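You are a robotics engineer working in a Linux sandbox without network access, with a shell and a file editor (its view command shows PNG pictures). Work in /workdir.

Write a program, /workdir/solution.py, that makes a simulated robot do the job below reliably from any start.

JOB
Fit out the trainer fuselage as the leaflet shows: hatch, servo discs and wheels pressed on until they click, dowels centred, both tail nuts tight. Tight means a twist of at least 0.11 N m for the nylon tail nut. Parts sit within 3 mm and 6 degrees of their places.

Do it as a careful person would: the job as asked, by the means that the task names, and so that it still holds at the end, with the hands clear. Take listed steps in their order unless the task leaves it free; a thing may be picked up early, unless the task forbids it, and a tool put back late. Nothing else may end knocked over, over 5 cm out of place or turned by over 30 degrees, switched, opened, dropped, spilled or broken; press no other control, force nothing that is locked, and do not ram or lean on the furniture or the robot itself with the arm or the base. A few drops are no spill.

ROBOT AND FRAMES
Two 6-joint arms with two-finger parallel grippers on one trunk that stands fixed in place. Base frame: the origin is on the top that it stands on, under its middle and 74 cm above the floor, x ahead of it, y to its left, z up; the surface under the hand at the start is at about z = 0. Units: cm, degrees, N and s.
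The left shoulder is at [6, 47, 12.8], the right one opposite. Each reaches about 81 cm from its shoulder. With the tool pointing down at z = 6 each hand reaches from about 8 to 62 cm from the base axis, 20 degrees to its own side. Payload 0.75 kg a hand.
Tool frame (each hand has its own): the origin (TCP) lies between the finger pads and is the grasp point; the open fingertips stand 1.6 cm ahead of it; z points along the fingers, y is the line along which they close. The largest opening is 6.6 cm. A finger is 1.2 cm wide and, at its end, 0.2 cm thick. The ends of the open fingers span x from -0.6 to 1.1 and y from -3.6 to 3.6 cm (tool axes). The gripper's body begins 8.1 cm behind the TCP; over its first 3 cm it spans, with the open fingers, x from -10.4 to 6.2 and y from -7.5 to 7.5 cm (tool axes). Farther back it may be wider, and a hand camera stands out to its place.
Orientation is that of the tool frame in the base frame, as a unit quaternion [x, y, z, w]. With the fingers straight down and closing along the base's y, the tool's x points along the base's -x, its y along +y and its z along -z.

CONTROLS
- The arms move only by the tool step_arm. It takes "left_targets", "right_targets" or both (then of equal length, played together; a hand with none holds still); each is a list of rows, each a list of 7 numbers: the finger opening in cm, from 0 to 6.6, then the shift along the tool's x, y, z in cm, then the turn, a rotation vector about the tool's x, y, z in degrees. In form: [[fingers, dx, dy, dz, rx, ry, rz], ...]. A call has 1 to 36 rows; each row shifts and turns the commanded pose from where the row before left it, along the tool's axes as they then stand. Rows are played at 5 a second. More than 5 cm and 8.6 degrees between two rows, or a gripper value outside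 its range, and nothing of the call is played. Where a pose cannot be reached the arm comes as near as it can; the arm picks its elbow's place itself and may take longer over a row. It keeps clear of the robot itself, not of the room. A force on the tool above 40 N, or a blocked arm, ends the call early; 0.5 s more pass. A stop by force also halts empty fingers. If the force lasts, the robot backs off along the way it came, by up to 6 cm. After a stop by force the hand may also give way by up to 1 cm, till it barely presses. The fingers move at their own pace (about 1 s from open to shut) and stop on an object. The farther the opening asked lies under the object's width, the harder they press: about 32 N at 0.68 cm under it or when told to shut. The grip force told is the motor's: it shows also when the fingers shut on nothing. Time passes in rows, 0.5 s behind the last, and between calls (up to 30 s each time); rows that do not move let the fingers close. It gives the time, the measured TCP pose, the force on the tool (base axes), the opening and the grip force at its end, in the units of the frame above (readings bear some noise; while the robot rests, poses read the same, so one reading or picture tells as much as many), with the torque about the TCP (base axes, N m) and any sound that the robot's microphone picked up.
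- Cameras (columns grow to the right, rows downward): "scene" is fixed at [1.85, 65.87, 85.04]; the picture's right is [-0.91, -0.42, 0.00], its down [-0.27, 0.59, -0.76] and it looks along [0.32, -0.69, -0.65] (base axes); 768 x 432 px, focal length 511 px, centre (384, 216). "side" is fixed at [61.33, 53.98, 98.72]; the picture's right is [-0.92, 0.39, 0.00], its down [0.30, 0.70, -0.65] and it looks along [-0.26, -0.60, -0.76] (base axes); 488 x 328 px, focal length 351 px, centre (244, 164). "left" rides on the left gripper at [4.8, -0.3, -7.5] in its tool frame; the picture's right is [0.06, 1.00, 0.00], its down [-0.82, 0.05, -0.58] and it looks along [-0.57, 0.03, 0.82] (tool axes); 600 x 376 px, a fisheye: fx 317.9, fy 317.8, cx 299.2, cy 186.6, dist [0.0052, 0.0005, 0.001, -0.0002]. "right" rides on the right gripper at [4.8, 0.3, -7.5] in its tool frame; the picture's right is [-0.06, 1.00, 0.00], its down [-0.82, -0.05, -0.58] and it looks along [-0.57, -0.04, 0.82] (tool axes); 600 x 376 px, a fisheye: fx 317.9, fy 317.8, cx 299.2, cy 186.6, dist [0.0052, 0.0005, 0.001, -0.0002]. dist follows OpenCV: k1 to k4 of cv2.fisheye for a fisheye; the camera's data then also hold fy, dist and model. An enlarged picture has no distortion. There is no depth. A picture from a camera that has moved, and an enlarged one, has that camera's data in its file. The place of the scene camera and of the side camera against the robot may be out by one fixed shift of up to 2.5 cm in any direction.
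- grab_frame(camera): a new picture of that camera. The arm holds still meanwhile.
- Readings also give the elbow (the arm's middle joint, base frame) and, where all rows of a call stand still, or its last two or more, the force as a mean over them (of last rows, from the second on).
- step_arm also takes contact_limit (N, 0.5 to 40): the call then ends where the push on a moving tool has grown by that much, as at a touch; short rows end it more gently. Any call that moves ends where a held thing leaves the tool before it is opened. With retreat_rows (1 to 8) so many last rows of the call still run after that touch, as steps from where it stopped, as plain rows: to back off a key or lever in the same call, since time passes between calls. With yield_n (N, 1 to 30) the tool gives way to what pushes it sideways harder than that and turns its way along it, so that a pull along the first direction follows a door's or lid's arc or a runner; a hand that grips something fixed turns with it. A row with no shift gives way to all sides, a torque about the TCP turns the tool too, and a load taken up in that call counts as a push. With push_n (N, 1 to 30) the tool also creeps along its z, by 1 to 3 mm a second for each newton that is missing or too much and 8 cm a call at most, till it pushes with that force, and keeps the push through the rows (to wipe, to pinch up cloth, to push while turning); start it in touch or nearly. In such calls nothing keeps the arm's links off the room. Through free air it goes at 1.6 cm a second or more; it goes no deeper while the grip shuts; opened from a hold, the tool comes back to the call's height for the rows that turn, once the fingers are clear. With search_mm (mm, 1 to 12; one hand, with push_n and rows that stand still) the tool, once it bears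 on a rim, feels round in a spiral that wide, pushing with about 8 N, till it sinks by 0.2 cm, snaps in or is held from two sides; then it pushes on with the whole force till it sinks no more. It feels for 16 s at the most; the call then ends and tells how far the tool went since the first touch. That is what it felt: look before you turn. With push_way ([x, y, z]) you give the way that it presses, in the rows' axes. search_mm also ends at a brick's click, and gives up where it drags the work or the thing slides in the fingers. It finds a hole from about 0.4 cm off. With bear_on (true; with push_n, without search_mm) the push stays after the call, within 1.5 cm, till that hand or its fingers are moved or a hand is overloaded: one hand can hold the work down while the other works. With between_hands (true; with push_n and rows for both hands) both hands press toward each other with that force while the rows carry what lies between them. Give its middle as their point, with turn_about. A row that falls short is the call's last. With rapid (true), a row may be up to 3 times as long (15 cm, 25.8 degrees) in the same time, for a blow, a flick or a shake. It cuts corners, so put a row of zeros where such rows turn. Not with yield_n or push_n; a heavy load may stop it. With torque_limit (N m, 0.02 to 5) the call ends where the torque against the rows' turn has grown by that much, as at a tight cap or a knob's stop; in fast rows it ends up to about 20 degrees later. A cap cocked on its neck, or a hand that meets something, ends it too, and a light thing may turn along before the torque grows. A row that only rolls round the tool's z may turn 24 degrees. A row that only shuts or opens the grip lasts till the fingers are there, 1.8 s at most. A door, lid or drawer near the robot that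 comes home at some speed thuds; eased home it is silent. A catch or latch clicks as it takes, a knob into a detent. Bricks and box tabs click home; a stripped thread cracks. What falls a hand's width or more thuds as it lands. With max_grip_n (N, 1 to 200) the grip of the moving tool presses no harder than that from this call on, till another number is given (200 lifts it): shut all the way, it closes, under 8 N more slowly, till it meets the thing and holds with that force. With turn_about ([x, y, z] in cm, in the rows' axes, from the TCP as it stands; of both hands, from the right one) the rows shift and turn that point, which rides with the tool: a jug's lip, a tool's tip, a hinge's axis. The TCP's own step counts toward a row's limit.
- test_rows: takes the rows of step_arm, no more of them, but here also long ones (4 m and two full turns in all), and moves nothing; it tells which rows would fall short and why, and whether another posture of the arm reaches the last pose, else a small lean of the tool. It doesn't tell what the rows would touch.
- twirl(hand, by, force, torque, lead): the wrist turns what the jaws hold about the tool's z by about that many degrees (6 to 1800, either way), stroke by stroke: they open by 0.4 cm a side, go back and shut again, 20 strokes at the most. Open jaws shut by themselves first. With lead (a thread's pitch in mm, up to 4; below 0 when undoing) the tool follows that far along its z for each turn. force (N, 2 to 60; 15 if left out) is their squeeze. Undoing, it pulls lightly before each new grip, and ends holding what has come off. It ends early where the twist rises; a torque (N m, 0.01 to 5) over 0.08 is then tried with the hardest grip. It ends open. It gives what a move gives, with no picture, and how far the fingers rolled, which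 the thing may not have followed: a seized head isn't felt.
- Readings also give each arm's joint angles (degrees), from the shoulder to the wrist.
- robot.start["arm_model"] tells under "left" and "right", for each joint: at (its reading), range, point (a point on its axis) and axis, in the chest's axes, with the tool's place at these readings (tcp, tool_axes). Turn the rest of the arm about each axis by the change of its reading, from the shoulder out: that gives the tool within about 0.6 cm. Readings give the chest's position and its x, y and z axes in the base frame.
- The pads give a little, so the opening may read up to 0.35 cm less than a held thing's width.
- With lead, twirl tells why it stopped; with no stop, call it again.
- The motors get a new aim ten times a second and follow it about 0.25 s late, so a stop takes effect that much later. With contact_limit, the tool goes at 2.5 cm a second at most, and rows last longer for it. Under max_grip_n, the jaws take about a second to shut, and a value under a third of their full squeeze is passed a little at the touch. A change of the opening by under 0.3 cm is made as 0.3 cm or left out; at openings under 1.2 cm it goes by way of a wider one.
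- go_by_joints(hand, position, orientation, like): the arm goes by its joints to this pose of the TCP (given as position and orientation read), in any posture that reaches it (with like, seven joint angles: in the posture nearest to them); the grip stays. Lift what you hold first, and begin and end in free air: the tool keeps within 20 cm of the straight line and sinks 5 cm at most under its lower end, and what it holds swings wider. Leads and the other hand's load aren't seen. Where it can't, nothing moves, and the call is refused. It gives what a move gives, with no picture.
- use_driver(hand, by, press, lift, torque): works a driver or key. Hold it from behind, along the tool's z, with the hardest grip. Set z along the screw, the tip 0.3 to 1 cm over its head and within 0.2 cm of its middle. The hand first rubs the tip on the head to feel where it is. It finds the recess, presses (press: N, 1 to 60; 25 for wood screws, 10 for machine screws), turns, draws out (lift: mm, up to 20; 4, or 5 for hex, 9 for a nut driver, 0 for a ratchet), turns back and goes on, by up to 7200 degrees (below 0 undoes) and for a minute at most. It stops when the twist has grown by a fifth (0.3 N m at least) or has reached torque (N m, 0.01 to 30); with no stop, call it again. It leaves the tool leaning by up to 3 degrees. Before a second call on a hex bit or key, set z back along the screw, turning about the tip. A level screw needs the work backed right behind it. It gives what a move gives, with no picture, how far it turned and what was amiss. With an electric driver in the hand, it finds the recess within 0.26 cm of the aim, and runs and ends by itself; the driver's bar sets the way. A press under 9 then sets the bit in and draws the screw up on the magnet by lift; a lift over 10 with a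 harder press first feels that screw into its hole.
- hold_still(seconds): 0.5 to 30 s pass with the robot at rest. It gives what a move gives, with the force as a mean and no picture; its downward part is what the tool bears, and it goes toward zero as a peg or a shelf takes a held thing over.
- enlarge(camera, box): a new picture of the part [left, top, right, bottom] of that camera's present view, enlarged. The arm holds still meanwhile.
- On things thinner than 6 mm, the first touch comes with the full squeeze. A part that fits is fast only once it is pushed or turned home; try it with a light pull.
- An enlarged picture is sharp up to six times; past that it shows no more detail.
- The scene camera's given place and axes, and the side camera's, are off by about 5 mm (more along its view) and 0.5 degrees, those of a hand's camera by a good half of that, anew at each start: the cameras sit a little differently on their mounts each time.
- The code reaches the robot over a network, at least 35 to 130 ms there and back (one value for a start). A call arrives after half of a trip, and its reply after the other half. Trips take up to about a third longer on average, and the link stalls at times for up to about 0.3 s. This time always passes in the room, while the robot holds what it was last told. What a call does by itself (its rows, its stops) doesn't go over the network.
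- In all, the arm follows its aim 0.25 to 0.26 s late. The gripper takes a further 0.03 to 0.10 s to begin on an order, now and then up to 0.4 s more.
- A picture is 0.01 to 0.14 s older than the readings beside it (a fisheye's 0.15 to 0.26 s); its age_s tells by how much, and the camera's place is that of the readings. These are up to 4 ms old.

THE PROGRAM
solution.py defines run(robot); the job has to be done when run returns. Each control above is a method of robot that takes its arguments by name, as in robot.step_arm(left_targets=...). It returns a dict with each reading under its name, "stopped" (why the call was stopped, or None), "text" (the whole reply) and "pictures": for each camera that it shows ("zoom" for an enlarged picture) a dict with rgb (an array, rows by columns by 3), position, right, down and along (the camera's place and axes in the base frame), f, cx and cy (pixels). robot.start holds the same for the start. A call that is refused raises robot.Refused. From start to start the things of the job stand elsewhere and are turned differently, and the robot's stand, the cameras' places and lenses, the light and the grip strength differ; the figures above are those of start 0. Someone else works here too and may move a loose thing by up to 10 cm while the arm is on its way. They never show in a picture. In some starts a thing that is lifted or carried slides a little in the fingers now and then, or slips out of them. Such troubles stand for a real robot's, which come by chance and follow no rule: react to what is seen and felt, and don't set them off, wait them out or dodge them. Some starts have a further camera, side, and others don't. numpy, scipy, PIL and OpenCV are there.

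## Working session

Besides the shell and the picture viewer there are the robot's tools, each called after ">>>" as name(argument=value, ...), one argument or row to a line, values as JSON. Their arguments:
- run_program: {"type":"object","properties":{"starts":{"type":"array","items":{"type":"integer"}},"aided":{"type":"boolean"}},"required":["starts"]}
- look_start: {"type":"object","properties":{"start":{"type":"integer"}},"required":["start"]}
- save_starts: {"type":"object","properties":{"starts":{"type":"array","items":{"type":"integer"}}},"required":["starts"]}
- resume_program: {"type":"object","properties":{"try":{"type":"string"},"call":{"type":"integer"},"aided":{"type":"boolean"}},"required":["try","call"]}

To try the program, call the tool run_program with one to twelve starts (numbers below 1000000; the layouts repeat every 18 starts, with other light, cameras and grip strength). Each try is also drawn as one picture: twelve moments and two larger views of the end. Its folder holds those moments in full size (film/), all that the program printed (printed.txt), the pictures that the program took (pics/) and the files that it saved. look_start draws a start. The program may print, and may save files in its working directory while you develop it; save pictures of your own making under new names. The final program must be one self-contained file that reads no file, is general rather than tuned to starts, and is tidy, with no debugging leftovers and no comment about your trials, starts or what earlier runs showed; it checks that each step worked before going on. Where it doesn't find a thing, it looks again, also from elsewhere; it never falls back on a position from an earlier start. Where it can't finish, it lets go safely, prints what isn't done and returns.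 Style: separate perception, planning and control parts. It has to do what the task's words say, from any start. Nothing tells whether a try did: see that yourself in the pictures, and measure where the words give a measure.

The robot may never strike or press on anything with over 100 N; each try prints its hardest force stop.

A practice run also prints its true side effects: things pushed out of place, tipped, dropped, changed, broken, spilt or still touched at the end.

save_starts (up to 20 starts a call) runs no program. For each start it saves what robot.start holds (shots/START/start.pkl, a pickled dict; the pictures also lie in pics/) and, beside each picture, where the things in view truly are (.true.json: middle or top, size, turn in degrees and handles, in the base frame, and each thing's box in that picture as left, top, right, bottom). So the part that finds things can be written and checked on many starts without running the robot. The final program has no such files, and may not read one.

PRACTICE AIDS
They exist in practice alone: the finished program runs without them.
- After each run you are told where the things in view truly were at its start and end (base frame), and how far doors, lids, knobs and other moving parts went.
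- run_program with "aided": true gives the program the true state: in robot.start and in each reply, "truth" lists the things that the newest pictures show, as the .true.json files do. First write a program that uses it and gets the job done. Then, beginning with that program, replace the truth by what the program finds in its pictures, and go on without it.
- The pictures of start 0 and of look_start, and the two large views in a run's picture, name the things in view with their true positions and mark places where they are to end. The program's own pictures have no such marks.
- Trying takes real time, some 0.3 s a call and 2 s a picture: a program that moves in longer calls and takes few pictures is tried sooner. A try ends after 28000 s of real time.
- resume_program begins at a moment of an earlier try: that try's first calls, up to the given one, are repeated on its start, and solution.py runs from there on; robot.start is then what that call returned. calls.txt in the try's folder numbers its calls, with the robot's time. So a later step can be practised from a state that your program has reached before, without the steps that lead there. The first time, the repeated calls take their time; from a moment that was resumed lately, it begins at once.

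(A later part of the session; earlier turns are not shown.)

```bash
cd /workdir && ls -la . src dev runs v | head -150 && wc -l src/*.py dev/*.py devlib.py
```

```text
.:
total 60
drwxr-xr-x  9 agent agent 4096 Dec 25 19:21 .
drwxr-xr-x 22 root  root  4096 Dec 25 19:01 ..
-rw-r--r--  1 agent agent 1750 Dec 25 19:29 body.py
drwxr-xr-x  2 agent agent 4096 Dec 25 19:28 dev
-rw-r--r--  1 agent agent 4896 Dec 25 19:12 devlib.py
-rw-r--r--  1 agent agent  644 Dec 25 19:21 montage.py
drwxr-xr-x  2 agent agent 4096 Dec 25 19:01 pics
drwxr-xr-x 10 agent agent 4096 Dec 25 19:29 runs
drwxr-xr-x 20 agent agent 4096 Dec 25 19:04 shots
-rw-r--r--  1 agent agent 6652 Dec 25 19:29 solution.py
drwxr-xr-x  2 agent agent 4096 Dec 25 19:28 src
drwxr-xr-x  3 agent agent 4096 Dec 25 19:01 start0
drwxr-xr-x  2 agent agent 4096 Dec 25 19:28 v

dev:
total 104
drwxr-xr-x 2 agent agent 4096 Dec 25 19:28 .
drwxr-xr-x 9 agent agent 4096 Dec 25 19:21 ..
-rw-r--r-- 1 agent agent 5063 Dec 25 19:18 ba0.py
-rw-r--r-- 1 agent agent 3660 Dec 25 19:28 common.py
-rw-r--r-- 1 agent agent  763 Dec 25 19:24 disc.pkl
-rw-r--r-- 1 agent agent  785 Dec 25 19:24 dowel.pkl
-rw-r--r-- 1 agent agent 1051 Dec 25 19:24 fin.pkl
-rw-r--r-- 1 agent agent 5400 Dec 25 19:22 fus.pkl
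-rw-r--r-- 1 agent agent 3836 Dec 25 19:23 fus.py
-rw-r--r-- 1 agent agent 5418 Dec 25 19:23 fus2.pkl
-rw-r--r-- 1 agent agent 1340 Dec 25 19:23 fus2.py
-rw-r--r-- 1 agent agent  834 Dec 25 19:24 hatch.pkl
-rw-r--r-- 1 agent agent  689 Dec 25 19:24 nut.pkl
-rw-r--r-- 1 agent agent  688 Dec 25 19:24 pack.pkl
-rw-r--r-- 1 agent agent 4756 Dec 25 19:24 parts.py
-rw-r--r-- 1 agent agent 3356 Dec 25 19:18 poses6.pkl
-rw-r--r-- 1 agent agent  747 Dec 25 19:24 receiver.pkl
-rw-r--r-- 1 agent agent  855 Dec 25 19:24 servo.pkl
-rw-r--r-- 1 agent agent 1139 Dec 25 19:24 tailplane.pkl
-rw-r--r-- 1 agent agent  905 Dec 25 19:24 tank.pkl
-rw-r--r-- 1 agent agent 1435 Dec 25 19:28 wave.py
-rw-r--r-- 1 agent agent  853 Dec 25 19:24 wheels.pkl

runs:
total 40
drwxr-xr-x 10 agent agent 4096 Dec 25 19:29 .
drwxr-xr-x  9 agent agent 4096 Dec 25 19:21 ..
drwxr-xr-x  4 agent agent 4096 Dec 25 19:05 002_start0
drwxr-xr-x  4 agent agent 4096 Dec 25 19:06 003_start0
drwxr-xr-x  4 agent agent 4096 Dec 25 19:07 004_start0
drwxr-xr-x  4 agent agent 4096 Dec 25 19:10 005_start0
drwxr-xr-x  4 agent agent 4096 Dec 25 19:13 006_start0
drwxr-xr-x  4 agent agent 4096 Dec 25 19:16 007_start0
drwxr-xr-x  4 agent agent 4096 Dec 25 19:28 008_start0
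drwxr-xr-x  4 agent agent 4096 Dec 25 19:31 009_start0

src:
total 36
drwxr-xr-x 2 agent agent  4096 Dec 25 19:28 .
drwxr-xr-x 9 agent agent  4096 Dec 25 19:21 ..
-rw-r--r-- 1 agent agent  2949 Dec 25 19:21 10_geometry.py
-rw-r--r-- 1 agent agent  5336 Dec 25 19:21 20_solids.py
-rw-r--r-- 1 agent agent  3130 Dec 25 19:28 30_shapes.py
-rw-r--r-- 1 agent agent 12267 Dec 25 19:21 40_fit.py

v:
total 3112
drwxr-xr-x 2 agent agent    4096 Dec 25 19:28 .
drwxr-xr-x 9 agent agent    4096 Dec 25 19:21 ..
-rw-r--r-- 1 agent agent 1656322 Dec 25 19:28 a.png
-rw-r--r-- 1 agent agent 1516827 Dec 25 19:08 b.png
  102 src/10_geometry.py
  107 src/20_solids.py
   52 src/30_shapes.py
  210 src/40_fit.py
   87 dev/ba0.py
   56 dev/common.py
   43 dev/fus.py
   19 dev/fus2.py
   60 dev/parts.py
   19 dev/wave.py
   80 devlib.py
  835 total
```

```bash
cd /workdir && cat src/10_geometry.py src/20_solids.py src/30_shapes.py
```

```text
import copy
import itertools

import cv2
import numpy as np
from scipy import ndimage
from scipy.spatial import ConvexHull
from scipy.spatial.transform import Rotation

# ======================================================================================================
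# GEOMETRY  (centimetres and degrees; a pose is a 4 x 4 matrix)
# ======================================================================================================
UP = np.array([0.0, 0.0, 1.0])


def pose(position=(0, 0, 0), turn=None):
    matrix = np.eye(4)
    matrix[:3, 3] = position
    if turn is not None:
        matrix[:3, :3] = turn
    return matrix


def shift(x=0.0, y=0.0, z=0.0):
    return pose((x, y, z))


def spin(axis, degrees):
    """A turn about "x", "y", "z" or a unit vector."""
    axis = np.eye(3)["xyz".index(axis)] if isinstance(axis, str) else np.asarray(axis, float)
    return pose(turn=turn_matrix(axis * np.radians(degrees)))


def turn_matrix(vector):
    return cv2.Rodrigues(np.asarray(vector, float))[0]


def turn_vector(matrix):
    return Rotation.from_matrix(matrix[:3, :3]).as_rotvec()


def inverse(matrix):
    return pose(-matrix[:3, :3].T @ matrix[:3, 3], matrix[:3, :3].T)


def apply(matrix, points):
    return np.asarray(points, float) @ matrix[:3, :3].T + matrix[:3, 3]


def unit(vector):
    vector = np.asarray(vector, float)
    return vector / np.maximum(np.linalg.norm(vector, axis=-1, keepdims=True), 1e-12)


def angle_between(first, second):
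    return np.degrees(np.linalg.norm(turn_vector(inverse(first) @ second)))


def heading(matrix):
    return np.degrees(np.arctan2(matrix[1, 0], matrix[0, 0]))


def lean(matrix):
    return np.degrees(np.arccos(np.clip(matrix[2, 2], -1, 1)))


def wrap(degrees, period=360.0):
    return (degrees + period / 2) % period - period / 2


def blend(first, second, share):
    turn = first[:3, :3] @ turn_matrix(share * turn_vector(inverse(first) @ second))
    return pose(first[:3, 3] + share * (second[:3, 3] - first[:3, 3]), turn)


def twist_pose(twist):
    """The small motion [shift, turn in radians] as a pose."""
    return pose(twist[:3], turn_matrix(twist[3:]))


def pose_twist(matrix):
    return np.r_[matrix[:3, 3], turn_vector(matrix)]


def adjoint(matrix):
    """Carries a twist from a frame into the frame in which that one has this pose."""
    turn, (x, y, z) = matrix[:3, :3], matrix[:3, 3]
    result = np.kron(np.eye(2), turn)
    result[:3, 3:] = np.array([[0, -z, y], [z, 0, -x], [-y, x, 0]]) @ turn
    return result


def doubt(shifts, turns, frame=None):
    """Covariance of a twist with these deviations (cm, degrees) along and about the axes of a frame."""
    spread = np.r_[np.broadcast_to(shifts, 3), np.radians(np.broadcast_to(turns, 3))]
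    root = np.diag(spread) if frame is None else adjoint(frame) * spread
    return root @ root.T


def carried(covariance, frame):
    return adjoint(frame) @ covariance @ adjoint(frame).T


# ======================================================================================================
# SHAPES: everything is a union of convex solids
# ======================================================================================================
COLOURS = {
    "mat": (88, 112, 102), "red": (190, 32, 28), "white": (215, 217, 215), "ply": (196, 174, 126),
    "brown": (84, 52, 32), "black": (24, 24, 26), "foam": (46, 46, 56), "navy": (24, 28, 66),
    "blue": (30, 70, 165), "yellow": (240, 185, 16), "slate": (92, 98, 112), "rack": (100, 120, 146),
    "cream": (218, 216, 198), "beech": (160, 110, 62), "brass": (170, 130, 50), "lining": (176, 174, 168),
    "grey": (120, 122, 126), "steel": (150, 152, 156), "hole": (70, 70, 70),
}
COLOUR_NAMES = list(COLOURS)
LOG_COLOURS = np.log(np.array(list(COLOURS.values())) + 20.0)
CHANGEABLE = np.array([name in ("steel", "hole") for name in COLOUR_NAMES])


class Solid:
    """The convex hull of points. `faces` gives other colours by outward direction; a solid that is not `traced`
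    hides what lies behind it but its own outline is not looked for."""

    def __init__(self, points, colour, faces=(), traced=True):
        self.points = np.asarray(points, float)
        self.colour, self.faces, self.traced = colour, faces, traced
        self.planes = None

    def prepare(self):
        if self.planes is not None:
            return self
        hull = ConvexHull(self.points)
        _, first, face = np.unique(np.round(hull.equations, 5) + 0.0, axis=0, return_index=True, return_inverse=True)
        self.planes, face = hull.equations[first], face.ravel()
        facet, corner = np.nonzero(face[:, None] < face[hull.neighbors])
        self.ends = np.c_[hull.simplices[facet, (corner + 1) % 3], hull.simplices[facet, (corner + 2) % 3]]
        self.sides = np.c_[face[facet], face[hull.neighbors[facet, corner]]]
        normals = self.planes[:, :3]
        self.sharp = np.sum(normals[self.sides[:, 0]] * normals[self.sides[:, 1]], axis=1) < 0.6
        self.paint = np.full(len(normals), COLOUR_NAMES.index(self.colour))
        for direction, colour in self.faces:
            self.paint[normals @ direction > 0.9] = COLOUR_NAMES.index(colour)
        self.centre = (self.points.min(0) + self.points.max(0)) / 2
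        self.radius = np.linalg.norm(self.points - self.centre, axis=1).max()
        return self

    def moved(self, matrix, traced=None):
        other = copy.copy(self.prepare())
        other.points, other.centre = apply(matrix, self.points), apply(matrix, self.centre)
        normals = self.planes[:, :3] @ matrix[:3, :3].T
        other.planes = np.c_[normals, self.planes[:, 3] - normals @ matrix[:3, 3]]
        other.traced = self.traced if traced is None else self.traced and traced
        return other


def placed(solids, matrix, traced=None):
    return [solid.moved(matrix, traced) for solid in solids]


def span(size):
    return (-size / 2, size / 2) if np.isscalar(size) else size


def box(x, y, z, colour, rounding=0.0, **more):
    """Each extent is a pair of bounds, or a width about zero."""
    low, high = np.sort([span(x), span(y), span(z)], axis=1).T
    signs = np.array(list(itertools.product((-1, 1), repeat=3)))
    corners = np.where(signs < 0, low + rounding, high - rounding)
    if rounding:
        octant = unit([p for p in itertools.product(range(5), repeat=3) if sum(p) == 4])
        corners = (corners[:, None] + rounding * signs[:, None] * octant).reshape(-1, 3)
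    return Solid(corners, colour, **more)


def prism(outline, axis, bounds, colour, **more):
    return Solid([np.insert(np.array(p, float), "xyz".index(axis), b) for b in span(bounds) for p in outline], colour, **more)


def turned(profile, axis, centre, colour, sides=24, **more):
    """A turned solid from (radius, place along the axis) pairs; `centre` holds the two other coordinates."""
    angles = np.arange(sides) * 2 * np.pi / sides
    ring = np.c_[np.cos(angles), np.sin(angles)]
    points = [np.insert(ring * radius + centre, "xyz".index(axis), at, axis=1) for radius, at in profile]
    return Solid(np.vstack(points), colour, **more)


def rod(radius, axis, centre, bounds, colour, **more):
    return turned([(radius, at) for at in span(bounds)], axis, centre, colour, **more)


def cast(solids, rays):
    """Depth, colour index and normal of what rays from the origin meet first."""
    depth, paint, normal = np.full(len(rays), np.inf), np.zeros(len(rays), int), np.zeros((len(rays), 3))
    directions = unit(rays)
    for solid in solids:
        reach = solid.centre @ solid.centre - solid.radius ** 2
        near = np.nonzero(directions @ solid.centre > np.sqrt(reach))[0] if reach > 0 else np.arange(len(rays))
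        if not len(near):
            continue
        slope = rays[near] @ solid.planes[:, :3].T
        slope[slope == 0] = 1e-12
        crossing = -solid.planes[:, 3] / slope
        entries = np.where(slope < 0, crossing, -np.inf)
        face = entries.argmax(1)
        entry = entries[np.arange(len(near)), face]
        hit = (entry < np.where(slope > 0, crossing, np.inf).min(1)) & (entry > 0) & (entry < depth[near])
        depth[near[hit]], paint[near[hit]] = entry[hit], solid.paint[face[hit]]
        normal[near[hit]] = solid.planes[face[hit], :3]
    return depth, paint, normal


# The fuselage's frame: origin on the table under the firewall, x towards the nose, y to the aircraft's left.
RIM, TRAY, BAY_FLOOR, TAIL_SEAT = 13.0, 11.4, 8.2, 13.2
POCKETS = ((-16.0, 1.55, 2.65), (-21.0, 1.45, 2.3), (-25.5, 1.05, 2.05), (-29.9, 1.05, 2.05), (-34.3, 1.05, 2.05))
DOWEL_HOLES, DOWEL_HEIGHT = (-13.4, -37.6), 12.1
STUD_X, STUD_Y, STUD_TOP = -55.5, 3.3, 15.4
AXLE_X, AXLE_Z, COLLAR_Y, AXLE_END = -9.5, 4.0, 8.8, 11.0


def fuselage_shape():
    tray = dict(z=(TRAY - 0.5, TRAY), colour="brown", faces=[(UP, "ply")])
    solids = [box(x, 7.2, (6, RIM), "ply") for x in ((-0.5, 0), (-12.5, -12), (-39, -38.5))]
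    front = -12.5
    for x, half_length, half_width in POCKETS:
        solids.append(box((x + half_length, front), 7.2, **tray))
        front = x - half_length
        solids += [box((front, x + half_length), (side * half_width, side * 3.6), **tray) for side in (1, -1)]
    solids += [
        box((-38.5, front), 7.2, **tray),
        box((-23.5, -12.5), 7.2, (6, 9.9), "foam", traced=False),
        box((-38.5, -23.5), 7.2, (6, 6.4), "foam", traced=False),
        box((-12, -0.5), 7.2, (6, BAY_FLOOR), "ply"),
        box((-2.5, -2.0), 4.3, (BAY_FLOOR, 8.9), "black"),
        box((-11.7, -11.2), 4.3, (BAY_FLOOR, 8.9), "black"),
        Solid([(x, side * y, z) for x, y, heights in ((-39, 4, (6, RIM)), (-59.5, 0.9, (10.7, 12.8)))
               for side in (1, -1) for z in heights], "red"),
        box((-58.5, -52.5), 9.0, (12.9, TAIL_SEAT), "ply"),
        box((-45.5, -1.5), 11.0, (0, 1), "brown"),
        rod(1.4, "z", (2.2, 0), (9, 14), "steel", sides=12, traced=False),
    ]
    for x in (-4.0, -32.5):
        solids.append(box((x - 0.75, x + 0.75), 8.0, (1, 6), "brown"))
        solids += [box((x - 0.75, x + 0.75), (side * 4.02, side * 5.2), (1, 8.5), "brown") for side in (1, -1)]
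    for side in (1, -1):
        outward = np.array([0, side, 0])
        leg = (AXLE_X - 1.1, AXLE_X + 1.1)
        solids += [
            box((-39, 0), (side * 3.6, side * 4.01), (6, RIM), "ply", faces=[(outward, "white"), (-outward, "lining")]),
            box((-39, 0), (side * 4.0, side * 4.015), (8.72, 10.62), "red"),
            box((-39, 0), (side * 4.0, side * 4.015), (7.88, 8.32), "navy"),
            box((-5.23, -2.0), (side * 2.12, side * 2.63), (BAY_FLOOR, 8.9), "black"),
            box((-11.7, -8.46), (side * 2.12, side * 2.63), (BAY_FLOOR, 8.9), "black"),
            turned([(0.2, TAIL_SEAT), (0.2, STUD_TOP - 0.15), (0.11, STUD_TOP)], "z", (STUD_X, side * STUD_Y), "steel", sides=12),
            prism([(side * 3.5, 6.1), (side * 8.5, 5.13), (side * 8.5, 4.83), (side * 3.5, 5.8)], "x", leg, "steel"),
            box(leg, (side * 8.2, side * 8.5), (3.0, 5.13), "steel"),
            rod(0.5, "y", (AXLE_X, AXLE_Z), (side * 8.5, side * COLLAR_Y), "steel", sides=16),
            turned([(0.19, side * COLLAR_Y), (0.19, side * (AXLE_END - 0.2)), (0.1, side * AXLE_END)], "y", (AXLE_X, AXLE_Z),
                   "steel", sides=12),
        ]
        solids += [rod(0.35, "y", (x, DOWEL_HEIGHT), (side * 3.595, side * 4.015), "hole") for x in DOWEL_HOLES]
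    return solids
```

```bash
cd /workdir && cat src/40_fit.py dev/common.py
```

```text
# ======================================================================================================
# PERCEPTION: fitting the outline of a shape to pictures
# ======================================================================================================
class Picture:
    """A distortion-free picture with its lens data and the camera's pose as it is read."""

    def __init__(self, data):
        self.rgb, self.f, self.centre = data["rgb"], float(data["f"]), np.array([data["cx"], data["cy"]]) - 0.5
        self.size = np.array(self.rgb.shape[1::-1])
        axes = Rotation.from_matrix(np.array([data["right"], data["down"], data["along"]]).T).as_matrix()
        self.camera = pose(data["position"], axes)
        self.levels = {}

    def project(self, points):
        return points[..., :2] / np.maximum(points[..., 2:], 1e-3) * self.f + self.centre

    def rays(self, pixels):
        return np.concatenate([(pixels - self.centre) / self.f, np.ones(pixels.shape[:-1] + (1,))], axis=-1)

    def contains(self, pixels, margin=0):
        return np.all((pixels >= margin) & (pixels <= self.size - 1 - margin), axis=-1)

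    def read(self, pixels, blur):
        """Colours at these pixels (rows x columns x 2) of the picture blurred by that much."""
        if blur not in self.levels:
            self.levels[blur] = cv2.GaussianBlur(self.rgb.astype(np.float32), (0, 0), blur)
        return cv2.remap(self.levels[blur], pixels.astype(np.float32), None, cv2.INTER_LINEAR, borderMode=cv2.BORDER_REPLICATE)


def tone(log_colours):
    """Log colours as brightness and two hue values, the hue weighted as the more dependable."""
    return log_colours @ np.array([[0.33, 0.9, 0.5], [0.34, -0.9, 0.5], [0.33, 0.0, -1.0]], np.float32)


class Outline:
    """Points on the visible edges of solids (given in the camera's frame), with the change of colour due at each."""

    def __init__(self, picture, solids, count, scale=1.0):
        ends, source = [np.zeros((0, 2, 3))], [np.zeros((0, 3), int)]
        for index, solid in enumerate(solids):
            if solid.traced:
                facing = (solid.planes[:, 3] > 0)[solid.sides]
                pairs = solid.ends[(facing[:, 0] != facing[:, 1]) | (solid.sharp & facing[:, 0])]
                ends.append(solid.points[pairs])
                source.append(np.c_[np.full(len(pairs), index), pairs])
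        ends, source = np.concatenate(ends), np.concatenate(source)
        low, high = self.clipped(picture, ends)
        along = ends[:, 1] - ends[:, 0]
        first, last = ends[:, 0] + low[:, None] * along, ends[:, 0] + high[:, None] * along
        chord = picture.project(last) - picture.project(first)
        length = np.linalg.norm(chord, axis=1) * (high > low)
        total = np.r_[0, np.cumsum(length)]
        marks = np.arange(1.0, total[-1], max(2.5 * scale, total[-1] / (3 * count)))
        edge = np.searchsorted(total, marks) - 1
        share = (marks - total[edge]) / length[edge]
        share = share * first[edge, 2] / (share * first[edge, 2] + (1 - share) * last[edge, 2])
        share = low[edge] + share * (high - low)[edge]
        points = ends[edge, 0] + share[:, None] * along[edge]
        pixels, normals = picture.project(points), unit(chord[edge] @ [[0, 1], [-1, 0]])
        rays = picture.rays(np.concatenate([pixels, pixels + 1.2 * scale * normals, pixels - 1.2 * scale * normals]))
        depth, paint, face = (np.array(np.split(a, 3)) for a in cast(solids, rays))
        depth = np.minimum(depth, 1e3)
        gap = np.abs(np.sum(face[1] * (rays[2 * len(points):] * depth[2][:, None] - points), axis=1))
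        crease = (np.sum(face[1] * face[2], axis=1) < 0.7) | (gap > 0.3)
        visible = (depth[0] > points[:, 2] - 0.04) & (depth[1:].min(0) > points[:, 2] - 0.5)
        keep = visible & ((paint[1] != paint[2]) | crease)
        change = tone(LOG_COLOURS[paint[1]] - LOG_COLOURS[paint[2]]) * [0.6, 1, 1]
        contrast = np.linalg.norm(change, axis=1)
        self.known = ((contrast > 0.12) & ~CHANGEABLE[paint[1]] & ~CHANGEABLE[paint[2]])[keep]
        self.weight = np.where(self.known, np.clip(0.5 + contrast[keep], 0, 1), 0.45)
        self.change, self.source, self.share = unit(change)[keep], source[edge][keep], share[keep]
        self.picture, self.points, self.pixels, self.normals = picture, points[keep], pixels[keep], normals[keep]

    @staticmethod
    def clipped(picture, ends):
        """The stretch of each edge that lies in the picture."""
        (left, top, _), (right, bottom, _) = picture.rays(np.array([[3.0, 3.0], picture.size - 4.0]))
        inside = ends @ np.array([[1, 0, -left], [-1, 0, right], [0, 1, -top], [0, -1, bottom]]).T
        slope = inside[:, 1] - inside[:, 0]
        slope[slope == 0] = 1e-12
        crossing = -inside[:, 0] / slope
        return np.where(slope > 0, crossing, 0).max(1).clip(0, 1), np.where(slope < 0, crossing, 1).min(1).clip(0, 1)

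    def gradient(self):
        """Pixels that each point moves across its edge, per centimetre along the camera's axes."""
        flat = self.normals * self.picture.f / self.points[:, 2:]
        return np.c_[flat, -np.sum(flat * self.points[:, :2], axis=1) / self.points[:, 2]]

    def jacobian(self):
        gradient = self.gradient()
        return np.c_[gradient, np.cross(self.points, gradient)]

    def response(self, reach, scale):
        """How much the picture looks like the due edge at whole steps of `scale` pixels to either side."""
        steps = np.arange(-reach - 1, reach + 2) * scale
        pixels = self.pixels[:, None] + steps[:, None] * self.normals[:, None]
        tangent = (self.normals @ [[0, 1], [-1, 0]])[:, None] * scale
        colours = sum(self.picture.read(pixels + side * tangent, 0.7 * scale) for side in (-1, 0, 1)) / 3
        rise = tone((colours[:, 2:] - colours[:, :-2]) / (colours[:, 1:-1].mean(2, keepdims=True) + 20))
        plain = tone(colours[:, 2:] - colours[:, :-2])
        signed = np.einsum("ijk,ik->ij", rise, self.change)
        size = np.linalg.norm(rise, axis=2)
        strength = np.where(self.known[:, None], np.maximum(signed, 0.12 * size), size)
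        sharpness = np.linalg.norm(plain, axis=2)
        return strength / (strength + 0.07) * self.picture.contains(pixels[:, 1:-1], 1), sharpness


class Evidence:
    """The edges found across an outline's points: for each point, the best few offsets and their scores."""

    def __init__(self, outline, reach, scale):
        score, sharpness = outline.response(reach, scale)
        middle, before, after = sharpness[:, 1:-1], sharpness[:, :-2], sharpness[:, 2:]
        peaks = np.where((middle >= before) & (middle > after), score[:, 1:-1], 0)
        peaks = np.clip((peaks - 0.15) / 0.7, 0, 1)
        order = np.argsort(-peaks, axis=1)[:, :8]
        take = lambda values: np.take_along_axis(values, order, 1)
        vertex = 0.5 * (take(before) - take(after)) / np.minimum(take(before + after - 2 * middle), -1e-6)
        self.offsets = (order + 1 - reach + vertex.clip(-0.5, 0.5)) * scale
        self.scores = take(peaks)

    def match(self, predicted, width):
        """For each point the edge that goes best with the predicted offset, and how well."""
        merit = self.scores * np.exp(-0.5 * ((self.offsets - predicted[:, None]) / width[:, None]) ** 2)
        best, rows = merit.argmax(1), np.arange(len(merit))
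        return self.offsets[rows, best], merit[rows, best]


class Fit:
    """A pose in the camera's frame, its covariance, and the share of the outline that the pictures bear out."""

    def __init__(self, found, covariance, quality=0.0, count=0):
        self.pose, self.covariance, self.quality, self.count = found, covariance, quality, count

    def spread(self, point):
        """Deviation of the place of a point of the shape, in centimetres."""
        return np.sqrt(np.trace(carried(self.covariance, shift(*-apply(self.pose, point)))[:3, :3]))


def search(design, evidence, weight, scale):
    """Promising starts, in units of the prior's deviations, from a grid over its most telling directions."""
    _, sizes, axes = np.linalg.svd(design, full_matrices=False)
    sizes = sizes / np.sqrt(len(design))
    step = 1.5 * scale
    while np.prod(2 * np.floor(2.8 * sizes / step) + 1) > 6000:
        step *= 1.15
    ticks = [np.arange(-n, n + 1) * step / max(size, 1e-9) for size in sizes for n in [int(2.8 * size / step)]]
    grid = np.array(list(itertools.product(*ticks))) @ axes
    grid = grid[np.sum(grid ** 2, axis=1) < 13]
    some = np.arange(0, len(design), 1 + len(design) // 300)
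    reach = int(np.abs(evidence.offsets).max() / scale) + 3
    offsets = np.arange(-reach, reach + 1) * scale
    field = (evidence.scores[some, :, None] * np.exp(-0.5 * ((evidence.offsets[some, :, None] - offsets) / step) ** 2)).max(1)
    cells = np.rint(grid @ design[some].T / scale).astype(int).clip(-reach, reach) + reach
    merit = field[np.arange(len(some)), cells] @ weight[some] / weight[some].sum() - 0.003 * np.sum(grid ** 2, axis=1)
    starts = []
    for index in np.argsort(-merit)[:200]:
        if len(starts) < 6 and all(np.sqrt(np.mean((design @ (grid[index] - s)) ** 2)) > 2 * step for s in starts):
            starts.append(grid[index])
    return starts, step


def settle(design, evidence, weight, start, prior_offset, widths, noise):
    """Robust least squares from a start; gives the step, its information matrix and each point's merit."""
    step = start
    for width in widths:
        offsets, merit = evidence.match(design @ step, width * np.ones(len(design)))
        share = weight * merit / noise ** 2
        information = design.T @ (design * share[:, None]) + np.eye(len(step))
        step = np.linalg.solve(information, design.T @ (share * offsets) - prior_offset)
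    return step, information, evidence.match(design @ step, widths[-1] * np.ones(len(design)))[1]


def fit(pictures, solids, guess, covariance, others=(), count=450):
    """Fits solids to pictures taken from one place. `guess` is their pose in the camera's frame, `covariance` that of
    a twist in that frame, and `others` are solids in that frame which may hide them or lie behind them."""
    values, vectors = np.linalg.eigh(covariance)
    root = vectors * np.sqrt(np.maximum(values, 1e-14))
    others = placed(others, np.eye(4), traced=False)
    found, state, left, result = guess, np.zeros(6), np.eye(6), Fit(guess, covariance)
    calm = 0
    for _ in range(9):
        scene = placed(solids, found) + others
        outlines = [o for o in (Outline(p, scene, count) for p in pictures) if len(o.points)]
        if sum(len(o.points) for o in outlines) < 15:
            return Fit(guess, covariance)
        design = np.vstack([o.jacobian() for o in outlines]) @ root
        motion = np.sqrt(np.mean(np.sum((design @ left) ** 2, axis=1)))
        scale = 1 if motion < 6 else 2 if motion < 20 else 3 if motion < 40 else 5
        reach = int(np.clip(3.2 * motion / scale + 4, 5, 60))
        parts = [Evidence(o, reach, scale) for o in outlines]
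        evidence, weight = parts[0], np.concatenate([o.weight for o in outlines])
        evidence.offsets, evidence.scores = np.vstack([e.offsets for e in parts]), np.vstack([e.scores for e in parts])
        noise = 0.35 * scale * np.sqrt(max(1.0, len(design) / 40))
        starts, width = search(design @ left, evidence, weight, scale) if motion > 2 else ([np.zeros(6)], 1.5)
        widths = np.geomspace(1.3 * width, 0.9 * scale, 7)
        trials = [settle(design, evidence, weight, left @ start, state, widths, noise) for start in starts]
        step, information, merit = max(trials, key=lambda t: t[2] @ weight / weight.sum() - 0.004 * np.sum((state + t[0]) ** 2))
        state = state + step
        found = twist_pose(root @ step) @ found
        moved = np.sqrt(np.mean((design @ step) ** 2))
        result = Fit(found, root @ np.linalg.inv(information) @ root.T, merit @ weight / weight.sum(), len(design))
        result.surprise = np.linalg.norm(state)
        calm = calm + 1 if scale == 1 and moved < 1.0 else 0
        if calm >= 2 or (calm and moved < 0.25):
            break
        left = left * min(0.6, max(0.3 * moved, 0.7 * scale) / max(motion, 1e-6))
    return result

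import sys,glob,pickle,time
from PIL import Image
for f in ['10_geometry','20_solids','30_shapes','40_fit']: exec(open(f'/workdir/src/{f}.py').read())
np.set_printoptions(precision=2,suppress=True,linewidth=220)
def draw(pic,solids,others=(),col=(255,0,255),img=None,count=900):
    img=pic.rgb.copy() if img is None else img
    o=Outline(pic,list(solids)+placed(others,np.eye(4),False),count)
    for p,k in zip(o.pixels,o.known):
        x,y=np.rint(p).astype(int); img[y,x]=col if k else (0,255,255)
    return img
def sheet(ims,out,cols=3,scale=1,rot=True):
    import os
    if os.path.exists(out): os.remove(out)
    ims=[np.ascontiguousarray(i[::-1,::-1]) if rot else i for i in ims]
    h=max(i.shape[0] for i in ims); w=max(i.shape[1] for i in ims); rows=(len(ims)+cols-1)//cols
    M=np.zeros((rows*h,cols*w,3),np.uint8)
    for k,i in enumerate(ims): M[k//cols*h:k//cols*h+i.shape[0],k%cols*w:k%cols*w+i.shape[1]]=i
    if scale!=1: M=cv2.resize(M,None,fx=scale,fy=scale,interpolation=cv2.INTER_AREA)
    Image.fromarray(M).save(out)
class NS(dict):
    __getattr__=dict.__getitem__
def bundle(build,P,sig,pics,poses,widths,pose_doubt=(1,3),others=None,prior_poses=None,verbose=True):
    "poses: camera<-model for each picture (list of lists of pictures allowed)"
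    P=NS(P); P0=dict(P); names=[n for n in P if sig.get(n,sig['*'])>0]; sg=np.array([sig.get(n,sig['*']) for n in names]); poses=list(poses)
    for width in widths:
        sol=build(P); base=[s.points for s in sol]; off=np.r_[0,np.cumsum([len(b) for b in base])]; B=np.vstack(base)
        D=np.array([(np.vstack([s.points for s in build(NS({**P,n:P[n]+1e-4}))])-B)/1e-4 for n in names])
        A=[];E=[];W=[]
        for k,(pl,T) in enumerate(zip(pics,poses)):
            pl=pl if isinstance(pl,list) else [pl]; Js=[];es=[];ws=[]
            for pic in pl:
                o=Outline(pic,placed(sol,T)+(placed(others[k],np.eye(4),False) if others else []),1500)
                if len(o.points)<5: continue
                d=D[:,off[o.source[:,0]]+o.source[:,1]]*(1-o.share)[:,None]+D[:,off[o.source[:,0]]+o.source[:,2]]*o.share[:,None]
                Jp=np.einsum('nij,ij->in',d,o.gradient()@T[:3,:3]); sc=1 if width<4 else 2
                Js.append(np.c_[Jp,o.jacobian()]); es.append(Evidence(o,int(3*width/sc+3),sc)); ws.append(o.weight)
            ev=es[0]; ev.offsets,ev.scores=np.vstack([e.offsets for e in es]),np.vstack([e.scores for e in es])
            A.append(np.vstack(Js)); E.append(ev); W.append(np.concatenate(ws))
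        n=len(names); N=n+6*len(pics); x=np.zeros(N)
        for it in range(6):
            H=np.zeros((N,N)); g=np.zeros(N); H[:n,:n]=np.diag(1/sg**2); g[:n]=np.array([P0[m]-P[m] for m in names])/sg**2; q=[]
            for k in range(len(pics)):
                ix=np.r_[np.arange(n),n+6*k+np.arange(6)]
                offs,mer=E[k].match(A[k]@x[ix],np.full(len(A[k]),width)); w=W[k]*mer/(width**2+1)
                H[np.ix_(ix,ix)]+=A[k].T@(A[k]*w[:,None]); g[ix]+=A[k].T@(w*offs)
                if prior_poses:
                    I=np.linalg.inv(prior_poses[k][1]); H[np.ix_(ix[n:],ix[n:])]+=I; g[ix[n:]]+=I@pose_twist(prior_poses[k][0]@inverse(poses[k]))
                else: H[ix[n:],ix[n:]]+=1/np.diag(doubt(*pose_doubt))
                q.append(mer@W[k]/W[k].sum())
            x=np.linalg.solve(H,g)
        for m,d in zip(names,x): P[m]+=d
        poses=[twist_pose(x[n+6*k:n+6*k+6])@T for k,T in enumerate(poses)]
    sd=np.sqrt(np.diag(np.linalg.inv(H)))
    if verbose:
        print('quality',np.array(q)); print(', '.join(f'{m}={P[m]:.3f}'+(f'(±{s:.2f})' if s>0.02 else '') for m,s in zip(names,sd)))
    return P,poses
```

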